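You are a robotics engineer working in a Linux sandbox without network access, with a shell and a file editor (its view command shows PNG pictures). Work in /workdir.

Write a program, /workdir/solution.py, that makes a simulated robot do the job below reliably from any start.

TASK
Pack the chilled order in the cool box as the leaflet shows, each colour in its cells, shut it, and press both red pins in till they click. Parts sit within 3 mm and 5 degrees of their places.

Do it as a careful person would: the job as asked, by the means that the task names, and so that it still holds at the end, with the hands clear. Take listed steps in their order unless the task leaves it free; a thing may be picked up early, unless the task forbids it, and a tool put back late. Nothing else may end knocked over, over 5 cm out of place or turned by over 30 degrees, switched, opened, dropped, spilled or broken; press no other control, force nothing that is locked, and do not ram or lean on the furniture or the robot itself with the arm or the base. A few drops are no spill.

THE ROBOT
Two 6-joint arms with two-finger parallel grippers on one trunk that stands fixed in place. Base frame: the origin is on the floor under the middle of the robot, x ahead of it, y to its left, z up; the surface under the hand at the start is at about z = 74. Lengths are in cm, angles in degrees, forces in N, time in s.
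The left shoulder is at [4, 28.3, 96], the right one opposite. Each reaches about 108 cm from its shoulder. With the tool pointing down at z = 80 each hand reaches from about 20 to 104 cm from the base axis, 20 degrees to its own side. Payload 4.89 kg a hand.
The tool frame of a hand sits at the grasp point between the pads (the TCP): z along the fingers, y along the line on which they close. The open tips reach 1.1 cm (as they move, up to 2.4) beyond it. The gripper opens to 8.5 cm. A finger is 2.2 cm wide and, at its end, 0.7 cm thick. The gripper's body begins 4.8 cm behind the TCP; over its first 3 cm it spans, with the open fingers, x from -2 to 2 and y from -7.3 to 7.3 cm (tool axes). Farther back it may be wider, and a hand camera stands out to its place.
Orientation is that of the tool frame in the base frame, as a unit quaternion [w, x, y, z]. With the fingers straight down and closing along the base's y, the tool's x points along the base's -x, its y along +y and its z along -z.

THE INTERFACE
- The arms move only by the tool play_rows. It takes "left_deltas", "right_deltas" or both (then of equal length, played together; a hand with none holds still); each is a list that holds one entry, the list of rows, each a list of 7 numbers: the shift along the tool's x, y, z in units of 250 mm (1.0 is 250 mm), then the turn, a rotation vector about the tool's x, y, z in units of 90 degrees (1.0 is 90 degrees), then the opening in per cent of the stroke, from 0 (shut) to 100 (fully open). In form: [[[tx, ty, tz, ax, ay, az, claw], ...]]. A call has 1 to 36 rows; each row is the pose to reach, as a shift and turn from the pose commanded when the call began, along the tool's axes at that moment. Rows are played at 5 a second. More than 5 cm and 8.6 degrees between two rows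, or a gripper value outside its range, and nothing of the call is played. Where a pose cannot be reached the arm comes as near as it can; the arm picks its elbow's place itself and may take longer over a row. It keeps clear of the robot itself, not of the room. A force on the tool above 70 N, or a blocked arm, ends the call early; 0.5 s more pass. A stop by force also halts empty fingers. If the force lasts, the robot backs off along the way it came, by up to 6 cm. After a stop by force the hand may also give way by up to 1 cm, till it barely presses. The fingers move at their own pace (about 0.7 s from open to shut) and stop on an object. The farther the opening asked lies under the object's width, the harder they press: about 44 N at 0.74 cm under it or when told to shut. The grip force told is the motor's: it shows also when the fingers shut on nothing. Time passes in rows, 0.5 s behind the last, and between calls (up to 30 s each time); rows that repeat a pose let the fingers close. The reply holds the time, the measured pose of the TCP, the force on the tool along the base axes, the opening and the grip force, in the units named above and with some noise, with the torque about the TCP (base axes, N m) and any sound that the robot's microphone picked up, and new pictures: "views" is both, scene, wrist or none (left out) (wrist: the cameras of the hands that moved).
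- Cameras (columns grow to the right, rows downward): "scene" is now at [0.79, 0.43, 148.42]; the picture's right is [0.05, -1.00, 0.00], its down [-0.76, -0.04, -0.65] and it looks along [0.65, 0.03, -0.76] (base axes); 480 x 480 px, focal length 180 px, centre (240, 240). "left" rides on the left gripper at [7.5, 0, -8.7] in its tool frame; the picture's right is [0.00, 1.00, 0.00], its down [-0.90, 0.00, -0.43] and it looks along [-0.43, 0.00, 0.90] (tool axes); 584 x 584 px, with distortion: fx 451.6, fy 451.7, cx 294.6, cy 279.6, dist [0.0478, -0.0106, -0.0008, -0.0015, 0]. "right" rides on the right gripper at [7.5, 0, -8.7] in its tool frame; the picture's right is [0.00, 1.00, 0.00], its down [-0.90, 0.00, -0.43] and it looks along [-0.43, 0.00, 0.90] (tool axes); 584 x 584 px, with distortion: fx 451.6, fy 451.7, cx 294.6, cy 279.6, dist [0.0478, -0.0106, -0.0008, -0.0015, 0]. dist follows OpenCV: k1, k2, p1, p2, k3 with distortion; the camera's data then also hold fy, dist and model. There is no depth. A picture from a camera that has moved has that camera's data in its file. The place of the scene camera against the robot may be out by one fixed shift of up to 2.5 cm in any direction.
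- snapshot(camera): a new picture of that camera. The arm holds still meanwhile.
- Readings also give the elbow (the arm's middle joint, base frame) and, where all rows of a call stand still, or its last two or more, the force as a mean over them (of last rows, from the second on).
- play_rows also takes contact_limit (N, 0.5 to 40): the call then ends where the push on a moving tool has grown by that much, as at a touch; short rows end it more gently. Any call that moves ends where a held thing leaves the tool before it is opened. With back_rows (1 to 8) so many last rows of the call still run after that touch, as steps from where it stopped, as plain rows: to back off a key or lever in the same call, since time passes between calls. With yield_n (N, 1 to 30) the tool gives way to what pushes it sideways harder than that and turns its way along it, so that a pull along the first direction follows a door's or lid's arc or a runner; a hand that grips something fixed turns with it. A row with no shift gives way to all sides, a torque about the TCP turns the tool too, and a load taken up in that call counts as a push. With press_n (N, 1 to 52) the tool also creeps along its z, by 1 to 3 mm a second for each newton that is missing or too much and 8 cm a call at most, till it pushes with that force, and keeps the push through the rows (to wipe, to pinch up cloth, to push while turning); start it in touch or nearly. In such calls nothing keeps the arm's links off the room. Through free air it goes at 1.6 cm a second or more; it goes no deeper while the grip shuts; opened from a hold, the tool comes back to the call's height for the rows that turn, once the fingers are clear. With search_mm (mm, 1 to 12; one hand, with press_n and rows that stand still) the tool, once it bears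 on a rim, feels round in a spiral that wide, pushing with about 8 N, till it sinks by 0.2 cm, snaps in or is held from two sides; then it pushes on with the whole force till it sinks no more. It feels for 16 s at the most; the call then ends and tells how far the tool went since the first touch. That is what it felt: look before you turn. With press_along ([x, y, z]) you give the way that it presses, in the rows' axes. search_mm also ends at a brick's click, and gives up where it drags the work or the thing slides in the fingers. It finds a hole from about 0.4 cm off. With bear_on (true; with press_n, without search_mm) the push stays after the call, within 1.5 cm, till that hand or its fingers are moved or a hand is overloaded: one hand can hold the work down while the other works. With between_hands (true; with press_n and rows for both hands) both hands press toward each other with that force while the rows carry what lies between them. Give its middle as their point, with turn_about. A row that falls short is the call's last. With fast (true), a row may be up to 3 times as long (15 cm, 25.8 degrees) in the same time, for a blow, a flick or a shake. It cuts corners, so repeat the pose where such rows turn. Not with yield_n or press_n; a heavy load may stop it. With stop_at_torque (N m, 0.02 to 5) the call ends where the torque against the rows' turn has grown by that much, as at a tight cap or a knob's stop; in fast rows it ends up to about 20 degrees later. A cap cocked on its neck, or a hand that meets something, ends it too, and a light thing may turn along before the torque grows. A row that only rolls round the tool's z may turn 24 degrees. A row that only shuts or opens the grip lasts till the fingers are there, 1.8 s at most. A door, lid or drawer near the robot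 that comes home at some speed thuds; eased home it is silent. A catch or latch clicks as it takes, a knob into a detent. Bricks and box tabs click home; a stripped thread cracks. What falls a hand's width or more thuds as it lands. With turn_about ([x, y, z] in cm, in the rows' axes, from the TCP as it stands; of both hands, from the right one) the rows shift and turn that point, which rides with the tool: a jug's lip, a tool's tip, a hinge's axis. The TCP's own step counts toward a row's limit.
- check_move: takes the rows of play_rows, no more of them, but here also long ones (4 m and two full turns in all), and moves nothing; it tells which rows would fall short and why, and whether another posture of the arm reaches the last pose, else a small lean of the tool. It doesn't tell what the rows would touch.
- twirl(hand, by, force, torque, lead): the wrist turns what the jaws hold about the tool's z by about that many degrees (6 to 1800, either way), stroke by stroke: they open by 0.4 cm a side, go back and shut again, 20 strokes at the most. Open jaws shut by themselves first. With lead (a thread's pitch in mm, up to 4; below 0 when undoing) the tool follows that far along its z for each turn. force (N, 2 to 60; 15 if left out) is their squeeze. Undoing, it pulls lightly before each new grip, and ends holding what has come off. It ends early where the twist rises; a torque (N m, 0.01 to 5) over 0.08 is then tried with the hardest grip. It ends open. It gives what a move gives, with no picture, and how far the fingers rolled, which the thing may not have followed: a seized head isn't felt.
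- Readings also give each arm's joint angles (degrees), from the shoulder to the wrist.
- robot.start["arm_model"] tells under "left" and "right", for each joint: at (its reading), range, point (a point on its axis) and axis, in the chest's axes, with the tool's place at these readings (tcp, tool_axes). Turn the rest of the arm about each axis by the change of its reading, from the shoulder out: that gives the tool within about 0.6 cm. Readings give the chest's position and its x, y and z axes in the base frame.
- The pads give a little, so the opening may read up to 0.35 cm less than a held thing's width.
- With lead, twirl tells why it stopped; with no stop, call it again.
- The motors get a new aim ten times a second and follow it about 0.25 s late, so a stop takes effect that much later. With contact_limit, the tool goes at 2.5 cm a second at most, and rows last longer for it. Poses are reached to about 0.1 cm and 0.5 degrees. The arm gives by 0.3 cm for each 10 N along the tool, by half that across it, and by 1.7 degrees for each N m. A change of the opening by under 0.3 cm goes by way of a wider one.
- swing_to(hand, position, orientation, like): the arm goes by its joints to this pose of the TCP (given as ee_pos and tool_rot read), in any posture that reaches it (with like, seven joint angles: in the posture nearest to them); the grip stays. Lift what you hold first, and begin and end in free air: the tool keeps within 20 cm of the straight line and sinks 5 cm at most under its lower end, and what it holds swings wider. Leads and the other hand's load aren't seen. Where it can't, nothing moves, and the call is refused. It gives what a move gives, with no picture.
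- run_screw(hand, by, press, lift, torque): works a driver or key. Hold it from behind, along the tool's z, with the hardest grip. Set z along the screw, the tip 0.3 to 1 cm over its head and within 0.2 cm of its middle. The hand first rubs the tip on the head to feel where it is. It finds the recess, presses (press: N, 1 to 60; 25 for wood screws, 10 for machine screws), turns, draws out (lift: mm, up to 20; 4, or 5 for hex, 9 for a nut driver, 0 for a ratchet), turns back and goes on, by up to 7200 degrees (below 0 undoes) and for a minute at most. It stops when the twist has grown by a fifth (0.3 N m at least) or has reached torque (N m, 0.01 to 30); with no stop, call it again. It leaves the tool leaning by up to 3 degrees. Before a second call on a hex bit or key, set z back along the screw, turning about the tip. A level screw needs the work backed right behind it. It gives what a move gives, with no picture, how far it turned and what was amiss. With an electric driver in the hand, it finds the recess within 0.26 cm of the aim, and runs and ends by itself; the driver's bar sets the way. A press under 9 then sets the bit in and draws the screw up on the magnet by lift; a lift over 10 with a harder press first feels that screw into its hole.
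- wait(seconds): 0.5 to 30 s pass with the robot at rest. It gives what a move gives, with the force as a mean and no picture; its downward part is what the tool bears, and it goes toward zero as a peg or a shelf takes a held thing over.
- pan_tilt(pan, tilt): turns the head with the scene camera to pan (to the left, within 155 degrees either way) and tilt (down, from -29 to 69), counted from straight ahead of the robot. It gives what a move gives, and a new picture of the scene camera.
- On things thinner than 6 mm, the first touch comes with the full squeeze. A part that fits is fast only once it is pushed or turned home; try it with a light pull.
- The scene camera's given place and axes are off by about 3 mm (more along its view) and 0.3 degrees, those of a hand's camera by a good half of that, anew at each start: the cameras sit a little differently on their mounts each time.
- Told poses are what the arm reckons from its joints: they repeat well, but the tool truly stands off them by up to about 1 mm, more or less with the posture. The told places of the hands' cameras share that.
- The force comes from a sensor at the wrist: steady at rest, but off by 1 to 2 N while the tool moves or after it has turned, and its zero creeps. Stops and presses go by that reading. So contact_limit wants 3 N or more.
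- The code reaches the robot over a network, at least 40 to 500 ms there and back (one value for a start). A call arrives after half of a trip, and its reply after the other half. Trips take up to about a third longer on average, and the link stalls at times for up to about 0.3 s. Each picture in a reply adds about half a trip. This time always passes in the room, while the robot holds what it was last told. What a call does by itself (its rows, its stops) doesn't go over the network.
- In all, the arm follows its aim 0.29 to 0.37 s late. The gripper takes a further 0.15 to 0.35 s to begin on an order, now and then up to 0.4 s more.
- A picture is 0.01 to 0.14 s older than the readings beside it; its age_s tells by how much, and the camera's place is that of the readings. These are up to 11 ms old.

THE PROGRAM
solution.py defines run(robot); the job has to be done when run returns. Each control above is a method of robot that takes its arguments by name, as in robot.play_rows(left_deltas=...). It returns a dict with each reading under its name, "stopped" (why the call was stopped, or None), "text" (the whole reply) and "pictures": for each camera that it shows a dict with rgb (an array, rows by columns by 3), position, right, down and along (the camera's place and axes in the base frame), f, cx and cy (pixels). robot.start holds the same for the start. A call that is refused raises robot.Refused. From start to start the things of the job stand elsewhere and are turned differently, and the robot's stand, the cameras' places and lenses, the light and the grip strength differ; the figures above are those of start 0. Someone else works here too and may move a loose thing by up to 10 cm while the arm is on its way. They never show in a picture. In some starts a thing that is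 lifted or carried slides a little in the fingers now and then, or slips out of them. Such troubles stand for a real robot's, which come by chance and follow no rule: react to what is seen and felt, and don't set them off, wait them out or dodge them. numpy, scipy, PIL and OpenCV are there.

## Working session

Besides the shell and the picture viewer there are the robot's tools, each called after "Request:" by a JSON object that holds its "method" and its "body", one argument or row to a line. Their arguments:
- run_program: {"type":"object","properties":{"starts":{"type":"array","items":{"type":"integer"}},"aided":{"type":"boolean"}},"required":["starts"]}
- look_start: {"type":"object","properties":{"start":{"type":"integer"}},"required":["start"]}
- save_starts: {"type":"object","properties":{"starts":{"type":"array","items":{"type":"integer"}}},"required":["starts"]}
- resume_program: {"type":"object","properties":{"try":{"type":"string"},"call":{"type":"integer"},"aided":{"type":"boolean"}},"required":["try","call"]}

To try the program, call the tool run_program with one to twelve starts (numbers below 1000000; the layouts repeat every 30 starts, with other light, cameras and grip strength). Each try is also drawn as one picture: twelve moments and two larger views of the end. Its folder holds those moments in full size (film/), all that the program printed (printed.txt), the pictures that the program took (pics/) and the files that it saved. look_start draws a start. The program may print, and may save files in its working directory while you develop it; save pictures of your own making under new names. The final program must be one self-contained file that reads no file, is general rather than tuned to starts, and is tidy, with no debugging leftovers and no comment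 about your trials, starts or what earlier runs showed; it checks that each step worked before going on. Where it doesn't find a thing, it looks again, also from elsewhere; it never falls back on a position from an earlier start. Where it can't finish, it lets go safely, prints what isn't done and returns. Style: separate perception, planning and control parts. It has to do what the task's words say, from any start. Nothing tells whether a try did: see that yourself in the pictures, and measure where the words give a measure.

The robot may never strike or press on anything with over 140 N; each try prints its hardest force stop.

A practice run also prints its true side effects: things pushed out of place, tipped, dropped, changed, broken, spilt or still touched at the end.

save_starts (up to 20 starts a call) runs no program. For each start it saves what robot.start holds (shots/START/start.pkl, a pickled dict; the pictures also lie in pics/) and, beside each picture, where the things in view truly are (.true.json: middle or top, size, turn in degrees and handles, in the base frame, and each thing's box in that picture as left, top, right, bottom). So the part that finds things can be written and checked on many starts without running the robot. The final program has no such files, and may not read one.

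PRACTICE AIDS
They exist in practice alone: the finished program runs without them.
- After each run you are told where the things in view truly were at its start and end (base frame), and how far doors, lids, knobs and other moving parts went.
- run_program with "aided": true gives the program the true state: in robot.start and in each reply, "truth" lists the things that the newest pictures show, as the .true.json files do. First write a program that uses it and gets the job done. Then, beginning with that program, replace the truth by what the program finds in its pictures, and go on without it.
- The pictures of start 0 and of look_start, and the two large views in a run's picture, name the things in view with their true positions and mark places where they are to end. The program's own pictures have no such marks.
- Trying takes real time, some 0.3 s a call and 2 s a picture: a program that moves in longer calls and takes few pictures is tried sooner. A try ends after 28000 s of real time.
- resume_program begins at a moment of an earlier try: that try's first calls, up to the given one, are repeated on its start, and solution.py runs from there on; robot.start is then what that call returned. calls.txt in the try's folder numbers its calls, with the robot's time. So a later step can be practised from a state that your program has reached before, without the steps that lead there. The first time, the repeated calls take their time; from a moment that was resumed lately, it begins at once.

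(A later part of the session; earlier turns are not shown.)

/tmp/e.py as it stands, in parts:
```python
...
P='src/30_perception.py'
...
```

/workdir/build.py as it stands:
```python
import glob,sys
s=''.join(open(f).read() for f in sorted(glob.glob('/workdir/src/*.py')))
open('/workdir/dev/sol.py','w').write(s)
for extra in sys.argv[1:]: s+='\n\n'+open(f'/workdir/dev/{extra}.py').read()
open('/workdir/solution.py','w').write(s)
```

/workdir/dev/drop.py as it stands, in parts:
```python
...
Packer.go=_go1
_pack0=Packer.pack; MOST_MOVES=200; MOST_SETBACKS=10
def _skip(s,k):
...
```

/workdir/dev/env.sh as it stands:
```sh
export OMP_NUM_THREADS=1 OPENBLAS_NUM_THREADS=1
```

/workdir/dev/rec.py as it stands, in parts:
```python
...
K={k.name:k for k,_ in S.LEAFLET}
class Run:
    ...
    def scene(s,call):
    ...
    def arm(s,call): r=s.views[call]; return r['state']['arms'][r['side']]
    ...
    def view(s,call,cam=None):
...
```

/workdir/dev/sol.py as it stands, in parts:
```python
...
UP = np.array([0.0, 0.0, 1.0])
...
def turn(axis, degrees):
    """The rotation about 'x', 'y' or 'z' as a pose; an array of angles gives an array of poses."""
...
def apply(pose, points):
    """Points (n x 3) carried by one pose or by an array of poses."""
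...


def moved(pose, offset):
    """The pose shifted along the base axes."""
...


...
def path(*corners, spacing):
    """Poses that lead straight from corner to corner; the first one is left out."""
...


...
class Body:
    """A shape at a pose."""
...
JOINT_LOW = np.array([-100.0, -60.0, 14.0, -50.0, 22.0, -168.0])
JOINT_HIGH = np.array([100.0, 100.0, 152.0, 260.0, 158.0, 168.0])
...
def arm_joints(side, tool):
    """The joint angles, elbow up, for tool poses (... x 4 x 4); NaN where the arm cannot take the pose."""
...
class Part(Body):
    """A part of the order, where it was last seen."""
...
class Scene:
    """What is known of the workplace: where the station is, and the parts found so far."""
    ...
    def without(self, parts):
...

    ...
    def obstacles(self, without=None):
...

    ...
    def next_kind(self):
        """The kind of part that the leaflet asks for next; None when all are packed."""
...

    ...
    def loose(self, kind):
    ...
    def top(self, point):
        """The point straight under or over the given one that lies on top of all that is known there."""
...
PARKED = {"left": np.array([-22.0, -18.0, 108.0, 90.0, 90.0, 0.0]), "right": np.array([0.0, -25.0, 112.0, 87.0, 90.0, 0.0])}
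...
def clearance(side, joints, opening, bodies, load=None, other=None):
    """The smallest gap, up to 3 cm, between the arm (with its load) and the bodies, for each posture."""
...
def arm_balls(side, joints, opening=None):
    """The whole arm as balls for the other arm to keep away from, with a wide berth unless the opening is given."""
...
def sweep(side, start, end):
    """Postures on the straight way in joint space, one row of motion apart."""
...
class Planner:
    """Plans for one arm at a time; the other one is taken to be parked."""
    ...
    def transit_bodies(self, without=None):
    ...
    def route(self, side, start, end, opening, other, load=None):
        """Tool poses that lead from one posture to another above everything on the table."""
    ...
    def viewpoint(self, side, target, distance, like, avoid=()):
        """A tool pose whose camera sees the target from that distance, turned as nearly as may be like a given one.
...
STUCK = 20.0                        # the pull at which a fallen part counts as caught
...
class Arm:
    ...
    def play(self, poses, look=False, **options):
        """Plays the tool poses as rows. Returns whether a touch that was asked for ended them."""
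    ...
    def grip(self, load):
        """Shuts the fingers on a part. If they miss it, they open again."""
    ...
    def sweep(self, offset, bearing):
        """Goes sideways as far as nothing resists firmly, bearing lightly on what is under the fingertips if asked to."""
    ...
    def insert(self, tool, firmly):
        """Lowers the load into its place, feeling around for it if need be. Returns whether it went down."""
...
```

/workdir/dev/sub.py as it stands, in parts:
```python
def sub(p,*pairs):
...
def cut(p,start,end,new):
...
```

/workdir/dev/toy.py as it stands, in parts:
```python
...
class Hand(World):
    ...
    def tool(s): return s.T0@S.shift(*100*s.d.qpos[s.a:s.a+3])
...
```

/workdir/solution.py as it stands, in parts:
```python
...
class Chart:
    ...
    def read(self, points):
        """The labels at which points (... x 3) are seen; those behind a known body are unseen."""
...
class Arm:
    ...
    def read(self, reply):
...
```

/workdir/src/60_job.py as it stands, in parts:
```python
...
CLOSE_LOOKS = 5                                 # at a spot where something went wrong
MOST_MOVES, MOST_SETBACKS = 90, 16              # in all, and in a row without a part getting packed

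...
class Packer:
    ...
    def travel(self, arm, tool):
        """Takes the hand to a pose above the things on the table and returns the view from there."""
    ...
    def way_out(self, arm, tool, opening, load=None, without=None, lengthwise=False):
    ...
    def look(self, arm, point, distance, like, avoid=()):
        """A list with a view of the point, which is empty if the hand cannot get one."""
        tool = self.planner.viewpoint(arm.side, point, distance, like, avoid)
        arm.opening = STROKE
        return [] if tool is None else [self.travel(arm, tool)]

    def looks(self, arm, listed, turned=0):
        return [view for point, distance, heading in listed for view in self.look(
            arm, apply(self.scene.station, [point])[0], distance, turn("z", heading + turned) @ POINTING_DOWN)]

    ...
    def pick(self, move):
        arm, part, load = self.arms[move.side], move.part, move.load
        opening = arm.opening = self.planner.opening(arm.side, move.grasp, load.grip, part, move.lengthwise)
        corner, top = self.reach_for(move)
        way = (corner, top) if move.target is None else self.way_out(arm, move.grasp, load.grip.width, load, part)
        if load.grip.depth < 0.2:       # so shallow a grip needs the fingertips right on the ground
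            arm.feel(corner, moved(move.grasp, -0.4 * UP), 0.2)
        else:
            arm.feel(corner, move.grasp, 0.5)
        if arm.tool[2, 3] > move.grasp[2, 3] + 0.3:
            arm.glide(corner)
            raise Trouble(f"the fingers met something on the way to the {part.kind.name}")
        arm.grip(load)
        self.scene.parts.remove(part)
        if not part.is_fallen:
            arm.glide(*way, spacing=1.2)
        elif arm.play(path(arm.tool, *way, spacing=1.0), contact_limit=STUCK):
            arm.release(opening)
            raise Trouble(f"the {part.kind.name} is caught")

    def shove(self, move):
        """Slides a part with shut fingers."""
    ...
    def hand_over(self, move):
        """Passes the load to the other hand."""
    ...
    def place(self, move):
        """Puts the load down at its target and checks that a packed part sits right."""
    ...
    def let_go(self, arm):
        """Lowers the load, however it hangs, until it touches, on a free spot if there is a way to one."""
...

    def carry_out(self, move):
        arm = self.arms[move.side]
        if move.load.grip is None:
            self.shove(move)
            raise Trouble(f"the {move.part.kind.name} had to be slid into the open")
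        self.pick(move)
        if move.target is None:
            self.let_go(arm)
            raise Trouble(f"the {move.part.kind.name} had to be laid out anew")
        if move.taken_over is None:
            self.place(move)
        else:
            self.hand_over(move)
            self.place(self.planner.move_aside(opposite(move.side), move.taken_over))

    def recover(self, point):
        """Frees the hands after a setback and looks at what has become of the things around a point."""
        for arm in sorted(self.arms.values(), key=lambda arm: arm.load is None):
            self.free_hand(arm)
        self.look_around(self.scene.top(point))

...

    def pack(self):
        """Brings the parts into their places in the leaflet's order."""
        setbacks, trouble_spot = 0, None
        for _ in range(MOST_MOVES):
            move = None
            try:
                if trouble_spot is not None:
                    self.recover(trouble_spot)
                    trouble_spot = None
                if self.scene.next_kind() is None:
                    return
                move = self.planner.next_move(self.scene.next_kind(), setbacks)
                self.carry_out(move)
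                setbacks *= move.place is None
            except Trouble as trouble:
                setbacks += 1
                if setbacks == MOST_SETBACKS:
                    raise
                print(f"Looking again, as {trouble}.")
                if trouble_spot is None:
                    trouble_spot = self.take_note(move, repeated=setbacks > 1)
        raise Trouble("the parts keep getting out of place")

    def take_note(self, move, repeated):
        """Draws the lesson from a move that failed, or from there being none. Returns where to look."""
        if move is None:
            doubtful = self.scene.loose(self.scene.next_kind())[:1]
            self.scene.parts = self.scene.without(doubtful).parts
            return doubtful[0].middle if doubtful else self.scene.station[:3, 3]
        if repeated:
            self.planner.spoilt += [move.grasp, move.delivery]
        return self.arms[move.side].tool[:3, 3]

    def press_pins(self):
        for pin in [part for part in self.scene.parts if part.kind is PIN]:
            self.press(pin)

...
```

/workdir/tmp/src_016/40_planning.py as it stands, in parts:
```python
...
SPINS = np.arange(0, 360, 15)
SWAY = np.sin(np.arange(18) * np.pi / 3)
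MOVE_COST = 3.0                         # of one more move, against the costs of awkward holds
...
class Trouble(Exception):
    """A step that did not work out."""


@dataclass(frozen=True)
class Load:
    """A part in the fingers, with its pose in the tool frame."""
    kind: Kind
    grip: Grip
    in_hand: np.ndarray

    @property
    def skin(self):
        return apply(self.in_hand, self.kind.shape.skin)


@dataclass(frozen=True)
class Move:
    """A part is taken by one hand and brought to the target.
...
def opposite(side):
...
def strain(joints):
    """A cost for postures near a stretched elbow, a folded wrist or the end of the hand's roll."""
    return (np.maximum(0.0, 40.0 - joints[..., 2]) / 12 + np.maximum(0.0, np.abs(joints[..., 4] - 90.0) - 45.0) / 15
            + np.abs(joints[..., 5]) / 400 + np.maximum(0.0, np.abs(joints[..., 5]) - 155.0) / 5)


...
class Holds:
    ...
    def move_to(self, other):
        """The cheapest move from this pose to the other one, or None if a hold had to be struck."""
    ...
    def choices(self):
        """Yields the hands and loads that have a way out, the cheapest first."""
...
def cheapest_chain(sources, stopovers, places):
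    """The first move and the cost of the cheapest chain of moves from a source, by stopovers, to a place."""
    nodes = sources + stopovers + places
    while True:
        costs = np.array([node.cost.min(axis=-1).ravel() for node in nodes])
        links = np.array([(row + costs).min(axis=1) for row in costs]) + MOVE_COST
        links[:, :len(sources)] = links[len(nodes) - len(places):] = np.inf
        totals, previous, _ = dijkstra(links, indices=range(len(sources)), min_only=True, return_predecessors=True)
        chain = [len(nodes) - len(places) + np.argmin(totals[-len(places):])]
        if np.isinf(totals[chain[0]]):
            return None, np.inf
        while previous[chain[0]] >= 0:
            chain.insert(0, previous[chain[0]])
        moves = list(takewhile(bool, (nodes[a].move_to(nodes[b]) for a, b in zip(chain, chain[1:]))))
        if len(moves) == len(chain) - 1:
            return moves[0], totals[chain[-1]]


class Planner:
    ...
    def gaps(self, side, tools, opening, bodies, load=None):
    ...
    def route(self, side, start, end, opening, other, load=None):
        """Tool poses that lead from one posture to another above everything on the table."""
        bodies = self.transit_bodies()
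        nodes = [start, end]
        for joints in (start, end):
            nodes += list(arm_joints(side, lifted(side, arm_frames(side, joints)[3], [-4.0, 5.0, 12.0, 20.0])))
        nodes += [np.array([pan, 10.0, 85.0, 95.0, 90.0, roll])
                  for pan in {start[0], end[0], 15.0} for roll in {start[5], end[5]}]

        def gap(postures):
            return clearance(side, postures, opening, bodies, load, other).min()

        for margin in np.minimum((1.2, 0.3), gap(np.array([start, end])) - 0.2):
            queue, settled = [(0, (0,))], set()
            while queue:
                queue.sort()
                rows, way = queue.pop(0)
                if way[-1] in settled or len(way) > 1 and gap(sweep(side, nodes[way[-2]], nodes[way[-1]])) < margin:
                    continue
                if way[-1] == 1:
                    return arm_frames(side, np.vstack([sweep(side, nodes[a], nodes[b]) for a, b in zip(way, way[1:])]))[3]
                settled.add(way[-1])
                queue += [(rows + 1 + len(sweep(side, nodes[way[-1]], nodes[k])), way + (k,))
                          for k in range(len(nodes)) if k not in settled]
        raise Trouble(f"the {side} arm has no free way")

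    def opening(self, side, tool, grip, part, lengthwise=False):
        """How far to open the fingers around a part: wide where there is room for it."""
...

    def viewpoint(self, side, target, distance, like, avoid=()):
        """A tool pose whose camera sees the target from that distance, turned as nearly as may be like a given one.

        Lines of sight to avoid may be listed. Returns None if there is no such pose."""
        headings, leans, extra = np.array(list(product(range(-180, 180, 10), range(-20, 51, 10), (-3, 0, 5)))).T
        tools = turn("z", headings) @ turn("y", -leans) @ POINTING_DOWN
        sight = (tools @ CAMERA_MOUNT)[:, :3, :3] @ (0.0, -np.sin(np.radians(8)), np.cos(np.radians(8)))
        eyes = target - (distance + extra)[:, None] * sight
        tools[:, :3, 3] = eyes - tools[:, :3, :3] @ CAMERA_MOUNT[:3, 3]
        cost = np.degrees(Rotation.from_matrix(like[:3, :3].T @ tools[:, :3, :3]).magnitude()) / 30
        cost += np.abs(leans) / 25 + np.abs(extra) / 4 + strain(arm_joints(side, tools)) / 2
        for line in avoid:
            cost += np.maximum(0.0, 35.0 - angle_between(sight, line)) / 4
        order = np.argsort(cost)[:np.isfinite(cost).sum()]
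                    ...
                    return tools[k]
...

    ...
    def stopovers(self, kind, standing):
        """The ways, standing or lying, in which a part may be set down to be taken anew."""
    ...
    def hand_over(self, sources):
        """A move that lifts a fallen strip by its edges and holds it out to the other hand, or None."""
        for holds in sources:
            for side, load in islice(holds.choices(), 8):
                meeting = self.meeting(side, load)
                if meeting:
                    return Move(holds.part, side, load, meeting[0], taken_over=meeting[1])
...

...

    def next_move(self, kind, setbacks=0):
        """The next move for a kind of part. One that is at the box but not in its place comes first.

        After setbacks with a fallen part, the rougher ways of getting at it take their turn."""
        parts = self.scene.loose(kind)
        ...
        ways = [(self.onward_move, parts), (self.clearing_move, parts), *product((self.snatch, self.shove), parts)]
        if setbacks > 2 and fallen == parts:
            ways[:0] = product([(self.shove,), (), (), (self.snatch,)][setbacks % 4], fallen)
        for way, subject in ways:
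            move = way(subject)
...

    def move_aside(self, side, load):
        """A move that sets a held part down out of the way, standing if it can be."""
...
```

```bash
cd /workdir; grep -E '^\[(19[0-9]|20[0-9]|21[0-9]|22[0-5]) ' runs/016_start11/log.txt | cut -c1-200 | head -50; grep -E '^ *(20[5-9]|21[0-3])\b' runs/016_start11/calls.txt | cut -c1-200
```

```text
[190 730]    . r 8 {'contact_limit': 5.0} [54.48 -0.86 78.61] F [-0.1  0.1  0.4] M [ 0.   -0.01 -0.01] w 2.19 0.1 
[192 733]    . r 11 {'contact_limit': 20.0} [53.74 -0.96 79.73] F [-0.1  0.   0.4] M [-0.02  0.    0.01] w 0.0 29.6 stopped in row 3 (right hand): the held thing left the tool; the commanded pose is n
[192 733] TROUBLE pick the brown strip slipped out of the fingers
[192 733] recover [-15.57   2.    79.73]
[196 743]    update_station q0.92 d(0.03 0.06 0.00|0.0 0.0 -0.1)
[196 743] update 3 views 1.6s missing [] gone [] new [('brown strip', array([-11.39,   3.32,  76.04]), 77)]
[196 743] pick brown strip left at[-11.39   3.32  76.04] tilt77 slant45 roll45 SNATCH w0.3+0.3 d0.5 False
[198 756]    measure_part q0.87 d(0.06 -0.08 0.05|-0.1 0.5 0.2)
[199 761]    . l 11 {'contact_limit': 11.0} [52.41 -2.06 80.2 ] F [-0.2  0.   0.4] M [0.02 0.01 0.  ] w 1.16 0.2 
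[199 761]    measure_part q0.90 d(0.01 0.01 -0.04|-0.1 -0.1 -0.1)
[200 764]    . l 8 {'contact_limit': 5.0} [54.51 -2.17 78.02] F [-0.6  0.3 -0.1] M [-0.02 -0.07 -0.03] w 1.16 0.0 
[202 772]    . l 12 {'contact_limit': 20.0} [52.36 -2.09 88.97] F [-0.2 -0.1 -0.1] M [ 0.   -0.01 -0.02] w 0.32 31.7 
[202 772] let_go 
[205 781]    . l 22 {'contact_limit': 5.0} [36.59  7.6  84.97] F [-0.5 -0.3 -0.4] M [ 0.04 -0.09 -0.02] w 0.32 31.4 
[206 783]    . l 22 {'contact_limit': 5.0} [36.56  7.63 81.97] F [ 0.2  0.  -0.5] M [0.03 0.01 0.02] w 0.32 31.9 stopped in row 8 (left hand): TOUCH
[208 788] recover [-32.79  10.6   88.98]
[211 796]    update_station q0.92 d(0.00 0.16 0.00|0.0 0.0 0.1)
[211 796] update 3 views 1.2s missing [] gone [] new [('brown strip', array([-35.4 ,  14.11,  74.18]), 90)]
[211 796] shove brown strip left at[-35.4   14.11  74.18] tilt90 slant0 roll0 SHOVE [-0.04  4.    0.  ]
[212 806]    measure_part q0.82 d(-0.09 -0.09 0.05|-0.1 0.0 -0.1)
[213 811]    . l 11 {'contact_limit': 11.0} [33.53 12.61 79.84] F [ 0.  -0.3  0.1] M [0.01 0.   0.  ] w 0.0 27.6 
[213 811]    measure_part q0.78 d(0.01 0.00 0.02|-0.0 0.1 -0.1)
[214 815]    . l 18 {'contact_limit': 5.0} [33.54 12.56 76.71] F [-0.8 -0.3  1.1] M [ 0.02 -0.14  0.  ] w 0.0 27.3 stopped in row 18 (left hand): TOUCH
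[215 818]    . l 8 {'contact_limit': 11.0} [33.45 16.54 76.71] F [ 0.7 -1.2  3.1] M [-0.06  0.15 -0.01] w 0.0 26.5 
[216 819] recover [-35.87  19.51  79.6 ]
[219 827] TROUBLE recover the left arm has no free way
[219 827] recover [-35.87  19.51  79.6 ]
[220 829] TROUBLE recover the left arm has no free way
[220 829] recover [-35.87  19.51  79.6 ]
[221 831] TROUBLE recover the left arm has no free way
[221 831] recover [-35.87  19.51  79.6 ]
[222 833] TROUBLE recover the left arm has no free way
[222 833] recover [-35.87  19.51  79.6 ]
[223 835] TROUBLE recover the left arm has no free way
[223 835] GIVEUP brown strip the left arm has no free way
[223 835] pick yellow strip left at[-18.96  -8.    77.65] tilt0 grip0 slant0/0 -> 0 [ 0.   2.1 76.8]
[224 839]    measure_part q1.00 d(-0.01 -0.02 0.02|-0.1 0.0 -0.1)
[225 843]    . l 8 {'contact_limit': 11.0} [ 50.32 -10.96  83.8 ] F [-0.5  0.2 -0.1] M [-0.01 -0.07 -0.01] w 1.6 0.1 
[225 843]    measure_part q0.95 d(-0.02 -0.03 0.01|-0.0 -0.1 0.0)
205 781.1 s play_rows
206 783.4 s play_rows
207 785.1 s play_rows
208 787.5 s play_rows
209 789.5 s play_rows
210 792.4 s play_rows
211 795.5 s play_rows
212 805.9 s play_rows
213 810.8 s play_rows
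```

```bash
cd /workdir; . dev/env.sh; cd dev; cat > /tmp/t.py <<'E'
import sys; sys.path.insert(0,'/workdir/dev')
from rec import *
np.set_printoptions(precision=1,suppress=True,linewidth=160)
R=Run('016_start11')
for c in sorted(R.views):
    if 216<=c<=224:
        r=R.views[c]; j=S.arm_joints(r['side'],r['tool']); print(c,r['side'],r['tool'][:3,3],r['tool'][:3,2],j)
c=max(k for k in R.views if k<=219); r=R.views[c]; sc=R.scene(c); P=S.Planner(sc)
pt=sc.top(S.apply(sc.station,[(-35.87,19.51,79.6)])[0]); 
V=[R.view(k) for k in R.views if 217<=k<=c]
for avoid in ([pt-v.eye for v in V],[pt-V[-1].eye]):
    t=P.viewpoint('left',pt,38,r['tool'],avoid); e=S.arm_joints('left',t); s=S.arm_joints('left',r['tool']); print('to',t[:3,3],t[:3,2],e)
    o=S.arm_balls('right',S.PARKED['right'])
    print('gaps',S.clearance('left',np.array([s,e]),8.5,P.transit_bodies(),None,o), S.clearance('left',S.sweep('left',s,e),8.5,P.transit_bodies(),None,o))
    try: print(len(P.route('left',s,e,8.5,o)))
    except S.Trouble as x: print(x)
E
python3 /tmp/t.py
```

```text
218 left [ 30.5  19.1 102.7] [ 0. -0. -1.] [ 19.5 -24.9 126.2 101.7  89.9 -20.4]
219 left [16.3 16.5 97.2] [ 0.5 -0.  -0.9] [ 62.3 -34.3 147.6 128.3 116.2  58.7]
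220 left [ 29.6  16.6 102.7] [ 0.  0. -1.] [ 24.5 -22.6 124.9 102.4  90.2  24.6]
221 left [ 29.6  16.6 102.7] [-0.  0. -1.] [ 24.3 -22.4 124.6 101.9  90.   24.5]
222 left [ 29.5  16.5 102.8] [-0.  0. -1.] [ 24.6 -22.4 124.5 101.8  90.   24.7]
223 left [ 29.6  16.6 102.7] [ 0. -0. -1.] [ 24.3 -22.8 125.1 102.6  89.8  24.4]
224 left [ 50.2 -11.1  88.8] [-0.  0. -1.] [ 38.9  33.2  85.  118.1  89.9 -51.1]
to [ 29.1   9.1 101.7] [ 0.1  0.2 -1. ] [ 41.5  -9.9 117.8 105.8  99.8 101.7]
gaps [2.4 3. ] [ 2.7  1.  -0.5 -0.8  0.1  1.9  2.6  2.4  3. ]
the left arm has no free way
to [ 30.5  19.  102.8] [ 0. -0. -1.] [ 19.6 -24.5 125.9 101.3  90.  -20.4]
gaps [2.4 3. ] [3.  2.6 2.2 3.  3.  3.  3.  3. ]
8
```

```bash
cd /workdir; grep -E '^\[(30[3-9]|31[0-8]) ' runs/016_start2/log.txt | cut -c1-210 | head -30; echo; grep -E '^\[(28[6-9]|29[0-9]|30[0-4]) ' runs/016_start11/log.txt | cut -c1-210 | head -32
```

```text
[305 1162]    update_station q0.80 d(0.05 -0.06 0.00|0.0 0.0 0.3)
[305 1162] update 3 views 1.7s missing [] gone [] new [('yellow strip', array([-11.54, -14.14,  76.96]), 50)]
[305 1162] pick yellow strip left at[-11.54 -14.14  76.96] tilt50 slant15 roll-15 SNATCH w0.3+0.4 d0.5 False
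[306 1170]    measure_part q0.88 d(0.00 0.00 -0.01|0.3 0.3 0.4)
[307 1174]    . l 8 {'contact_limit': 11.0} [ 60.78 -16.81  83.24] F [-0.3 -0.5  0.2] M [ 0.07 -0.06 -0.01] w 1.95 0.1 
[307 1174]    measure_part q0.90 d(-0.01 -0.01 -0.06|-0.2 0.1 -0.1)
[308 1176]    . l 7 {'contact_limit': 5.0} [ 60.06 -16.72  80.28] F [-0.1 -0.3  0. ] M [ 0.04 -0.01 -0.01] w 1.95 0.0 
[310 1184]    . l 10 {'contact_limit': 20.0} [ 60.79 -16.77  89.15] F [ 0.3  0.1 -0.3] M [-0.02  0.05 -0.01] w 0.31 32.9 
[310 1184] let_go 
[313 1195]    . l 22 {'contact_limit': 5.0} [38.22  4.42 84.76] F [-0.1  0.3  0.7] M [ 0.01 -0.04  0.01] w 0.31 32.7 
[314 1198]    . l 22 {'contact_limit': 5.0} [38.24  4.42 80.47] F [-0.2  0.1 -0.2] M [-0.01 -0.01  0.02] w 0.31 32.5 stopped in row 11 (left hand): TOUCH
[316 1203] recover [-31.03   7.35  89.53]

[287 1037]    . l 4 {} [ 52.82 -10.01  96.28] F [-0.7  0.1  0.3] M [-0.01 -0.12 -0.01] w 1.8 0.0  heard: thud
[287 1037] TROUBLE place it was let fall
[287 1037] recover [-16.49  -7.05  96.28]
[290 1044]    update_station q0.86 d(-0.02 0.05 0.00|0.0 0.0 -0.2)
[290 1044] update 3 views 1.6s missing [] gone [] new [('yellow strip', array([-13.85,  -8.75,  76.54]), 89)]
[290 1044] pick yellow strip right at[-13.85  -8.75  76.54] tilt89 grip4 slant1/45 -> None [-14.31   2.96 105.  ]
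[292 1054]    measure_part q0.83 d(-0.01 -0.00 0.03|-0.1 0.1 -0.2)
[293 1058]    . r 9 {'contact_limit': 11.0} [ 52.41 -16.34  81.63] F [ 0.4  0.2 -0.1] M [-0.03  0.03 -0.01] w 6.32 0.1 
[293 1058]    measure_part q0.85 d(-0.02 -0.03 0.02|0.1 0.3 -0.0)
[294 1063]    . r 18 {'contact_limit': 5.0} [ 52.33 -16.38  78.23] F [ 0.1 -0.5  2.8] M [0.08 0.09 0.01] w 6.36 0.2 
[296 1070]    . r 12 {'contact_limit': 20.0} [ 52.34 -16.44  88.23] F [ 0.2 -0.4  0. ] M [0.06 0.02 0.  ] w 5.03 36.2 
[296 1070] hand_over [ 55.   0. 105.]
[298 1080]    measure_offered q0.84 d(-0.11 0.05 0.16|-1.0 1.5 -1.1)
[299 1087]    . l 16 {'contact_limit': 11.0} [ 51.03   4.75 111.16] F [-0.4 -0.4  0.5] M [ 0.09 -0.01  0.06] w 3.04 0.0 
[300 1089]    . l 7 {'contact_limit': 5.0} [ 52.37   3.22 109.06] F [-0.3  0.7 -0.4] M [-0.11 -0.04 -0.03] w 3.04 0.1 
[304 1098] place w0.27
```

```bash
cd /workdir; . dev/env.sh; cat dev/tr.py; python3 dev/tr.py 016_start2 'cool box' | head -30;  python3 dev/tr.py 016_start11 'cool box' | head -20
```

```text
"""python3 dev/tr.py RUN WORD... : changes of the true places of the things whose names hold a word"""
import sys; sys.path.insert(0,'/workdir/dev')
from rec import *
R=Run(sys.argv[1]); st=R.views[min(c for c in R.views if R.views[c]['state']['parts'])]['state']['station']; last={}
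for c,T in R.truth.items():
    for t in T:
        if any(w in t['name'] for w in sys.argv[2:]):
            p=np.array(t['centre']); l=last.setdefault(t['name'],[])
            if p[2]<86 and not any(np.abs(p-q).max()<.15 and c-k<40 for q,k in l): print(c,t['name'][:6],S.apply(S.inverse(st),[p])[0].round(1),'yaw',t['yaw'],'tilt',t['tilt'],t['foot_top_z'])
            l.append((p,c))
2 cool b [-16.3  30.3  78.8] yaw -12.0 tilt 0 [75.2, 82.4]
2 cool b [-5.4 33.3 78.8] yaw -100.0 tilt 0 [75.2, 82.4]
```

```bash
cd /workdir; sed -n 18,135p src/10_geometry.py
```

```text
# ======================================================================================
# Geometry
# ======================================================================================

UP = np.array([0.0, 0.0, 1.0])


def unit(v):
    return v / np.maximum(np.linalg.norm(v, axis=-1, keepdims=True), 1e-12)


def shift(x=0.0, y=0.0, z=0.0):
    pose = np.eye(4)
    pose[:3, 3] = x, y, z
    return pose


def turn(axis, degrees):
    """The rotation about 'x', 'y' or 'z' as a pose; an array of angles gives an array of poses."""
    angle = np.radians(degrees)
    i, j = {"x": (1, 2), "y": (2, 0), "z": (0, 1)}[axis]
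    pose = np.broadcast_to(np.eye(4), np.shape(angle) + (4, 4)).copy()
    pose[..., i, i] = pose[..., j, j] = np.cos(angle)
    pose[..., j, i] = np.sin(angle)
    pose[..., i, j] = -np.sin(angle)
    return pose


def twist(step):
    """The pose that shifts by step[:3] and turns by the rotation vector step[3:] (radians); steps may be stacked."""
    pose = np.broadcast_to(np.eye(4), step.shape[:-1] + (4, 4)).copy()
    pose[..., :3, 3] = step[..., :3]
    pose[..., :3, :3] = Rotation.from_rotvec(step[..., 3:]).as_matrix()
    return pose


def step_of(pose):
    """The inverse of twist."""
    return np.r_[pose[:3, 3], Rotation.from_matrix(pose[:3, :3]).as_rotvec()]


def inverse(pose):
    return np.linalg.inv(pose)


def apply(pose, points):
    """Points (n x 3) carried by one pose or by an array of poses."""
    return np.asarray(points, float) @ np.swapaxes(pose[..., :3, :3], -1, -2) + pose[..., None, :3, 3]


def moved(pose, offset):
    """The pose shifted along the base axes."""
    return shift(*offset) @ pose


def about(point, motion):
    """The motion carried out about a point instead of the origin."""
    return shift(*point) @ motion @ shift(*-np.asarray(point))


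def at_height(pose, z):
    return moved(pose, (z - pose[2, 3]) * UP)


def angle_between(a, b):
    return np.degrees(np.arccos(np.clip(np.sum(unit(a) * unit(b), axis=-1), -1.0, 1.0)))


def straight(start, end, spacing=4.0, turn_spacing=7.0):
    """Evenly spaced poses on the straight way from start (left out) to end."""
    step = step_of(inverse(start) @ end)
    count = int(max(np.linalg.norm(step[:3]) / spacing, np.degrees(np.linalg.norm(step[3:])) / turn_spacing)) + 1
    return np.array([start @ twist(step * k / count) for k in range(1, count + 1)])


def path(*corners, spacing):
    """Poses that lead straight from corner to corner; the first one is left out."""
    return np.vstack([straight(a, b, spacing) for a, b in zip(corners, corners[1:])])


class Piece:
    """A convex piece of one colour (tone)."""

    def __init__(self, points, tone):
        points = np.unique(np.round(points, 6), axis=0)
        hull = ConvexHull(points)
        self.tone = tone
        self.corners = points[hull.vertices]
        self.planes = np.unique(hull.equations.round(5) + 0.0, axis=0)
        self.facets = points[hull.simplices]
        self.normals = normals = hull.equations[:, :3]
        self.edges = np.array([
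            [*points[np.delete(simplex, k)], normals[face], normals[other]]
            for face, simplex in enumerate(hull.simplices)
            for k, other in enumerate(hull.neighbors[face])
            if face < other and normals[face] @ normals[other] < 0.9999])

    def distance(self, points):
        """A lower bound on the distance of the points from the piece; below zero inside it."""
        return (points @ self.planes[:, :3].T + self.planes[:, 3]).max(axis=-1)

    def hides(self, points, eye, skin=0.03):
        """Whether the piece lies between each point and the eye."""
        near = points @ self.planes[:, :3].T + self.planes[:, 3] + skin
        slope = self.planes[:, :3] @ eye + self.planes[:, 3] + skin - near
        crossing = -near / np.where(np.abs(slope) < 1e-9, 1e-9, slope)
        enters = np.where(slope <= -1e-9, crossing, 0.0).max(axis=1)
        leaves = np.where(slope > -1e-9, crossing, 1.0).min(axis=1)
        return np.maximum(enters, 0.0) < np.minimum(leaves, 1.0)


def block(xs, ys, zs, tone=None, rounding=0.0):
    """A box between the given bounds, with rounded edges if asked for."""
    bounds = np.sort([xs, ys, zs], axis=1)
    octant = unit(np.array([d for d in product(range(3), repeat=3) if sum(d) == 2] + [(1, 1, 1)], float))
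    points = [bounds.mean(axis=1) + np.array(signs) * (np.ptp(bounds, axis=1) / 2 + rounding * (octant - 1))
              for signs in product((-1, 1), repeat=3)]
```

```bash
cd /workdir; cat > /tmp/e.py <<'E'
import sys; sys.path.insert(0,'/workdir/dev')
from sub import *
P='src/40_planning.py'; J='src/60_job.py'
sub(P,('''    """A step that did not work out."""
''','''    """A step that did not work out."""


class NoWay(Trouble):
    """A move that was not begun, as no free way was found for it."""
'''),
('''    """A cost for postures near a stretched elbow, a folded wrist or the end of the hand's roll."""
    return (np.maximum(0.0, 40.0 - joints[..., 2]) / 12 + np.maximum(0.0, np.abs(joints[..., 4] - 90.0) - 45.0) / 15
            + np.abs(joints[..., 5]) / 400 + np.maximum(0.0, np.abs(joints[..., 5]) - 155.0) / 5)
''','''    """A cost for postures near the ends of the elbow's bend, the wrist's sway or the hand's roll."""
    bend, sway, roll = np.abs([joints[..., 2] - 90.0, joints[..., 4] - 90.0, joints[..., 5]])
    return (np.maximum(0.0, bend - 50.0) / 12 + np.maximum(0.0, sway - 45.0) / 15
            + np.maximum(0.0, roll - 155.0) / 5 + roll / 400)
'''),
('''        chain = [len(nodes) - len(places) + np.argmin(totals[-len(places):])]
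        if np.isinf(totals[chain[0]]):
            return None, np.inf
        while previous[chain[0]] >= 0:
            chain.insert(0, previous[chain[0]])
        moves = list(takewhile(bool, (nodes[a].move_to(nodes[b]) for a, b in zip(chain, chain[1:]))))
        if len(moves) == len(chain) - 1:
            return moves[0], totals[chain[-1]]
''','''        stops = [len(nodes) - len(places) + np.argmin(totals[-len(places):])]
        if np.isinf(totals[stops[0]]):
            return None, np.inf
        while previous[stops[0]] >= 0:
            stops.insert(0, previous[stops[0]])
        moves = list(takewhile(bool, (nodes[a].move_to(nodes[b]) for a, b in zip(stops, stops[1:]))))
        if len(moves) == len(stops) - 1:
            return moves[0], totals[stops[-1]]
'''),
('''                          for k in range(len(nodes)) if k not in settled]
        raise Trouble(f"the {side} arm has no free way")
''','''                          for k in range(len(nodes)) if k not in settled]
            nodes += [np.clip(joints + step, JOINT_LOW, JOINT_HIGH) for joints in (start, end) for step in DETOURS]
        raise NoWay(f"the {side} arm has no free way")
'''),
('''SWAY = np.sin(''','''DETOURS = [(pan, lift, bend, lift + bend, 0, 0) for pan in (-25, 0, 25) for lift, bend in ((0, -25), (25, -25))]
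SIDESTEPS = [np.zeros(3), *np.vstack([size * turn("z", SPINS[::2])[:, :3, 0] for size in (0.4, 1.0, 2.0)])]
SWAY = np.sin('''),
('''    def viewpoint(self,''','''    def ease_out(self, side, tool, way, load):
        """Poses that lift a fallen part along a way, shifted sideways so that it rubs on as little as may be."""
        bodies = self.scene.obstacles()
        options = [path(tool, moved(tool, step + 0.3 * np.linalg.norm(step) * UP), *moved(np.array(way), step), spacing=0.8)
                   for step in SIDESTEPS]
        rubbing = [np.maximum(0.0, 0.4 - self.gaps(side, poses, load.grip.width, bodies, load)).sum() for poses in options]
        return options[np.argmin(rubbing)]

    def viewpoint(self,'''),
('''        for holds in sources:
            for side, load in islice(holds.choices(), 8):
''','''        for holds in sources:
            racks = Planner(self.scene.without([holds.part])).stopovers(holds.part.kind, True)
            for side, load in islice(holds.choices(), 8 if racks else 0):
'''),
('''    def next_move(self, kind, setbacks=0):''','''    def next_move(self, kind, failures=0):'''),
('''        After setbacks with a fallen part, the rougher ways of getting at it take their turn."""''',
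 '''        After failures in a row with a fallen part, the rougher ways of getting at it take their turn."""'''),
('''        if setbacks > 2 and fallen == parts:
            ways[:0] = product([(self.shove,), (), (), (self.snatch,)][setbacks % 4], fallen)
''','''        if failures > 1 and fallen == parts:
            ways[:0] = product([(self.shove, self.snatch)[failures % 2]], fallen)
'''),
('''    @property
    def delivery(self):''','''    @property
    def is_rough(self):
        """Whether it leaves open where the part comes to lie."""
        return self.target is None or self.load.grip is None

    @property
    def delivery(self):'''))
sub(J,('''        return [] if tool is None else [self.travel(arm, tool)]
''','''        try:
            return [] if tool is None else [self.travel(arm, tool)]
        except NoWay:
            return []
'''),
('''arm.play(path(arm.tool, *way, spacing=1.0), contact_limit=STUCK):''','''arm.play(self.planner.ease_out(arm.side, arm.tool, way, load), contact_limit=STUCK):'''))
cut(J,'    def carry_out(self, move):','    def recover(','''    def carry_out(self, move):
        if move.load.grip is None:
            self.shove(move)
            return
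        self.pick(move)
        if move.target is None:
            self.let_go(self.arms[move.side])
        elif move.taken_over is None:
            self.place(move)
        else:
            self.hand_over(move)
            self.place(self.planner.move_aside(opposite(move.side), move.taken_over))

''')
cut(J,'    def pack(self):','    def press_pins(','''    def pack(self):
        """Brings the parts into their places in the leaflet's order."""
        failures, idle_moves, unsure_spot = 0, 0, None
        for _ in range(MOST_MOVES):
            move, idle_moves = None, idle_moves + 1
            try:
                if unsure_spot is not None:
                    self.recover(unsure_spot)
                    unsure_spot = None
                if self.scene.next_kind() is None:
                    return
                move = self.planner.next_move(self.scene.next_kind(), failures)
                self.carry_out(move)
                failures, idle_moves = 0, idle_moves * (move.place is None)
                unsure_spot = self.arms[move.side].tool[:3, 3] if move.is_rough else None
            except Trouble as trouble:
                failures += 1
                if idle_moves >= MOST_IDLE_MOVES:
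                    raise
                print(f"Looking again, as {trouble}.")
                if unsure_spot is None:
                    unsure_spot = self.take_note(move, repeated=idle_moves > 1)
        raise Trouble("the parts keep getting out of place")

    def take_note(self, move, repeated):
        """Draws the lesson from a move that failed, or from there being none. Returns where to look."""
        if move is None:
            doubtful = self.scene.loose(self.scene.next_kind())[:1]
            self.scene.parts = self.scene.without(doubtful).parts
            return doubtful[0].middle if doubtful else self.scene.station[:3, 3]
        if repeated:
            self.planner.spoilt += [move.grasp, move.delivery]
        return self.arms[move.side].tool[:3, 3]

''')
sub(J,('MOST_MOVES, MOST_SETBACKS = 90, 16              # in all, and in a row without a part getting packed','MOST_MOVES, MOST_IDLE_MOVES = 100, 20           # in all, and in a row without a part getting packed'))
sub('dev/drop.py',('MOST_SETBACKS=10','MOST_IDLE_MOVES=14'))
E
python3 /tmp/e.py; python3 build.py; . dev/env.sh; python3 /tmp/t.py; cat > /tmp/t2.py <<'E'
import sys,time; sys.path.insert(0,'/workdir/dev')
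from rec import *
np.set_printoptions(precision=2,suppress=True,linewidth=160)
for run,call in (('016_start2',305),('016_start11',290),('016_start11',196),('016_start5',177)):
    R=Run(run); r=[r for r in R.recs if r['tag']=='pick' and r['call']>=call][0]; st=r['state']; sc=S.Scene(st['station'])
    for n,p,pl in st['parts']:
        q=S.Part(K[n],p); q.place=pl; sc.parts.append(q)
    P=S.Planner(sc); part=[p for p in sc.parts if p.is_fallen and p.kind in S.STRIPS][0]
    t0=time.time(); m=P.next_move(part.kind); print(run,call,m.side,m.is_rough,m.taken_over is not None,'%.1fs'%(time.time()-t0))
    if m.load.grip is None: continue
    way=P.way_out(m.side,m.grasp,m.load.grip.span+.6,None,m.part,m.lengthwise) if m.target is None else P.way_out(m.side,m.grasp,m.load.grip.width,m.load,m.part)
    sc.parts.remove(m.part); t0=time.time(); W=P.ease_out(m.side,m.grasp,way,m.load)
    box=[S.Body(S.BOX,sc.station)]
    print('  %.1fs'%(time.time()-t0),'step',W[-1][:3,3]-way[1][:3,3],'\n  old',P.gaps(m.side,S.path(m.grasp,*way,spacing=.8),m.load.grip.width,box,m.load),'\n  new',P.gaps(m.side,W,m.load.grip.width,box,m.load),'\n  all',P.gaps(m.side,W,m.load.grip.width,sc.obstacles(),m.load))
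E
python3 /tmp/t2.py
```

```text
218 left [ 30.5  19.1 102.7] [ 0. -0. -1.] [ 19.5 -24.9 126.2 101.7  89.9 -20.4]
219 left [16.3 16.5 97.2] [ 0.5 -0.  -0.9] [ 62.3 -34.3 147.6 128.3 116.2  58.7]
220 left [ 29.6  16.6 102.7] [ 0.  0. -1.] [ 24.5 -22.6 124.9 102.4  90.2  24.6]
221 left [ 29.6  16.6 102.7] [-0.  0. -1.] [ 24.3 -22.4 124.6 101.9  90.   24.5]
222 left [ 29.5  16.5 102.8] [-0.  0. -1.] [ 24.6 -22.4 124.5 101.8  90.   24.7]
223 left [ 29.6  16.6 102.7] [ 0. -0. -1.] [ 24.3 -22.8 125.1 102.6  89.8  24.4]
224 left [ 50.2 -11.1  88.8] [-0.  0. -1.] [ 38.9  33.2  85.  118.1  89.9 -51.1]
to [ 29.1   9.1 101.7] [ 0.1  0.2 -1. ] [ 41.5  -9.9 117.8 105.8  99.8 101.7]
gaps [2.4 3. ] [ 2.7  1.  -0.5 -0.8  0.1  1.9  2.6  2.4  3. ]
11
to [ 30.5  19.  102.8] [ 0. -0. -1.] [ 19.6 -24.5 125.9 101.3  90.  -20.4]
gaps [2.4 3. ] [3.  2.6 2.2 3.  3.  3.  3.  3. ]
8
016_start2 305 left True False 2.5s
  0.2s step [-1.  0.  0.] 
  old [-0.   -0.19 -0.38 -0.57 -0.42  0.02  0.58  1.03  1.31  1.64  2.14  2.54] 
  new [0.35 0.35 0.39 0.43 0.62 0.43 0.43 0.43 1.02 1.1  1.76 2.31 2.43 3.  ] 
  all [-0.24 -0.22 -0.12  0.43  0.62  0.43  0.43  0.43  1.02  1.1   1.76  2.31  2.43  3.  ]
016_start11 290 right False True 2.0s
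  0.2s step [-2.  0.  0.] 
  old [0.1  0.1  0.1  0.1  0.1  0.1  0.1  0.16 0.92 1.5  1.69 2.45 3.  ] 
  new [0.77 1.43 2.1  2.1  2.1  2.1  2.1  2.1  2.1  2.1  2.1  2.1  2.1  2.49 3.   3.  ] 
  all [0.24 0.44 0.61 0.7  0.93 1.15 1.57 2.04 2.05 2.1  2.1  2.1  2.1  2.49 3.   3.  ]
016_start11 196 left True False 4.4s
  0.2s step [0. 2. 0.] 
  old [0.52 1.05 1.58 2.11 2.11 2.11 2.11 2.11 2.11 2.11 2.11 2.11 2.11 2.26 2.86 3.  ] 
  new [-0.01 -0.01 -0.01  0.52  1.05  1.58  2.11  2.11  2.11  2.11  2.11  2.11  2.11  2.11  2.11  2.11  2.26  2.86  3.  ] 
  all [-0.01 -0.01 -0.01  0.35  0.4   0.45  0.58  0.58  0.58  0.58  0.97  1.28  1.69  2.1   2.11  2.11  2.26  2.86  3.  ]
016_start5 177 left True False 2.4s
  0.2s step [1.73 1.   0.  ] 
  old [-0.94 -0.94 -0.98 -1.08 -1.05 -1.07 -1.03 -1.03 -1.03 -0.35  0.35  0.39] 
  new [-0.96 -0.87 -0.49 -0.24 -0.28 -0.29  0.02  0.    0.36  0.57  0.57  0.57  0.57  1.1 ] 
  all [-0.96 -0.87 -0.49 -0.25 -0.28 -0.29  0.02  0.    0.36  0.57  0.57  0.57  0.57  1.1 ]
```

```bash
cd /workdir; cp -r src tmp/src_017; python3 build.py hook d_rest drop; python3 -c "import ast;ast.parse(open('solution.py').read())"; tail -3 solution.py
```

```text
            _skip(s,k)
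    if not _PLAN.get('pin'): raise Trouble('practice over')
Packer.pack=_pack1
```

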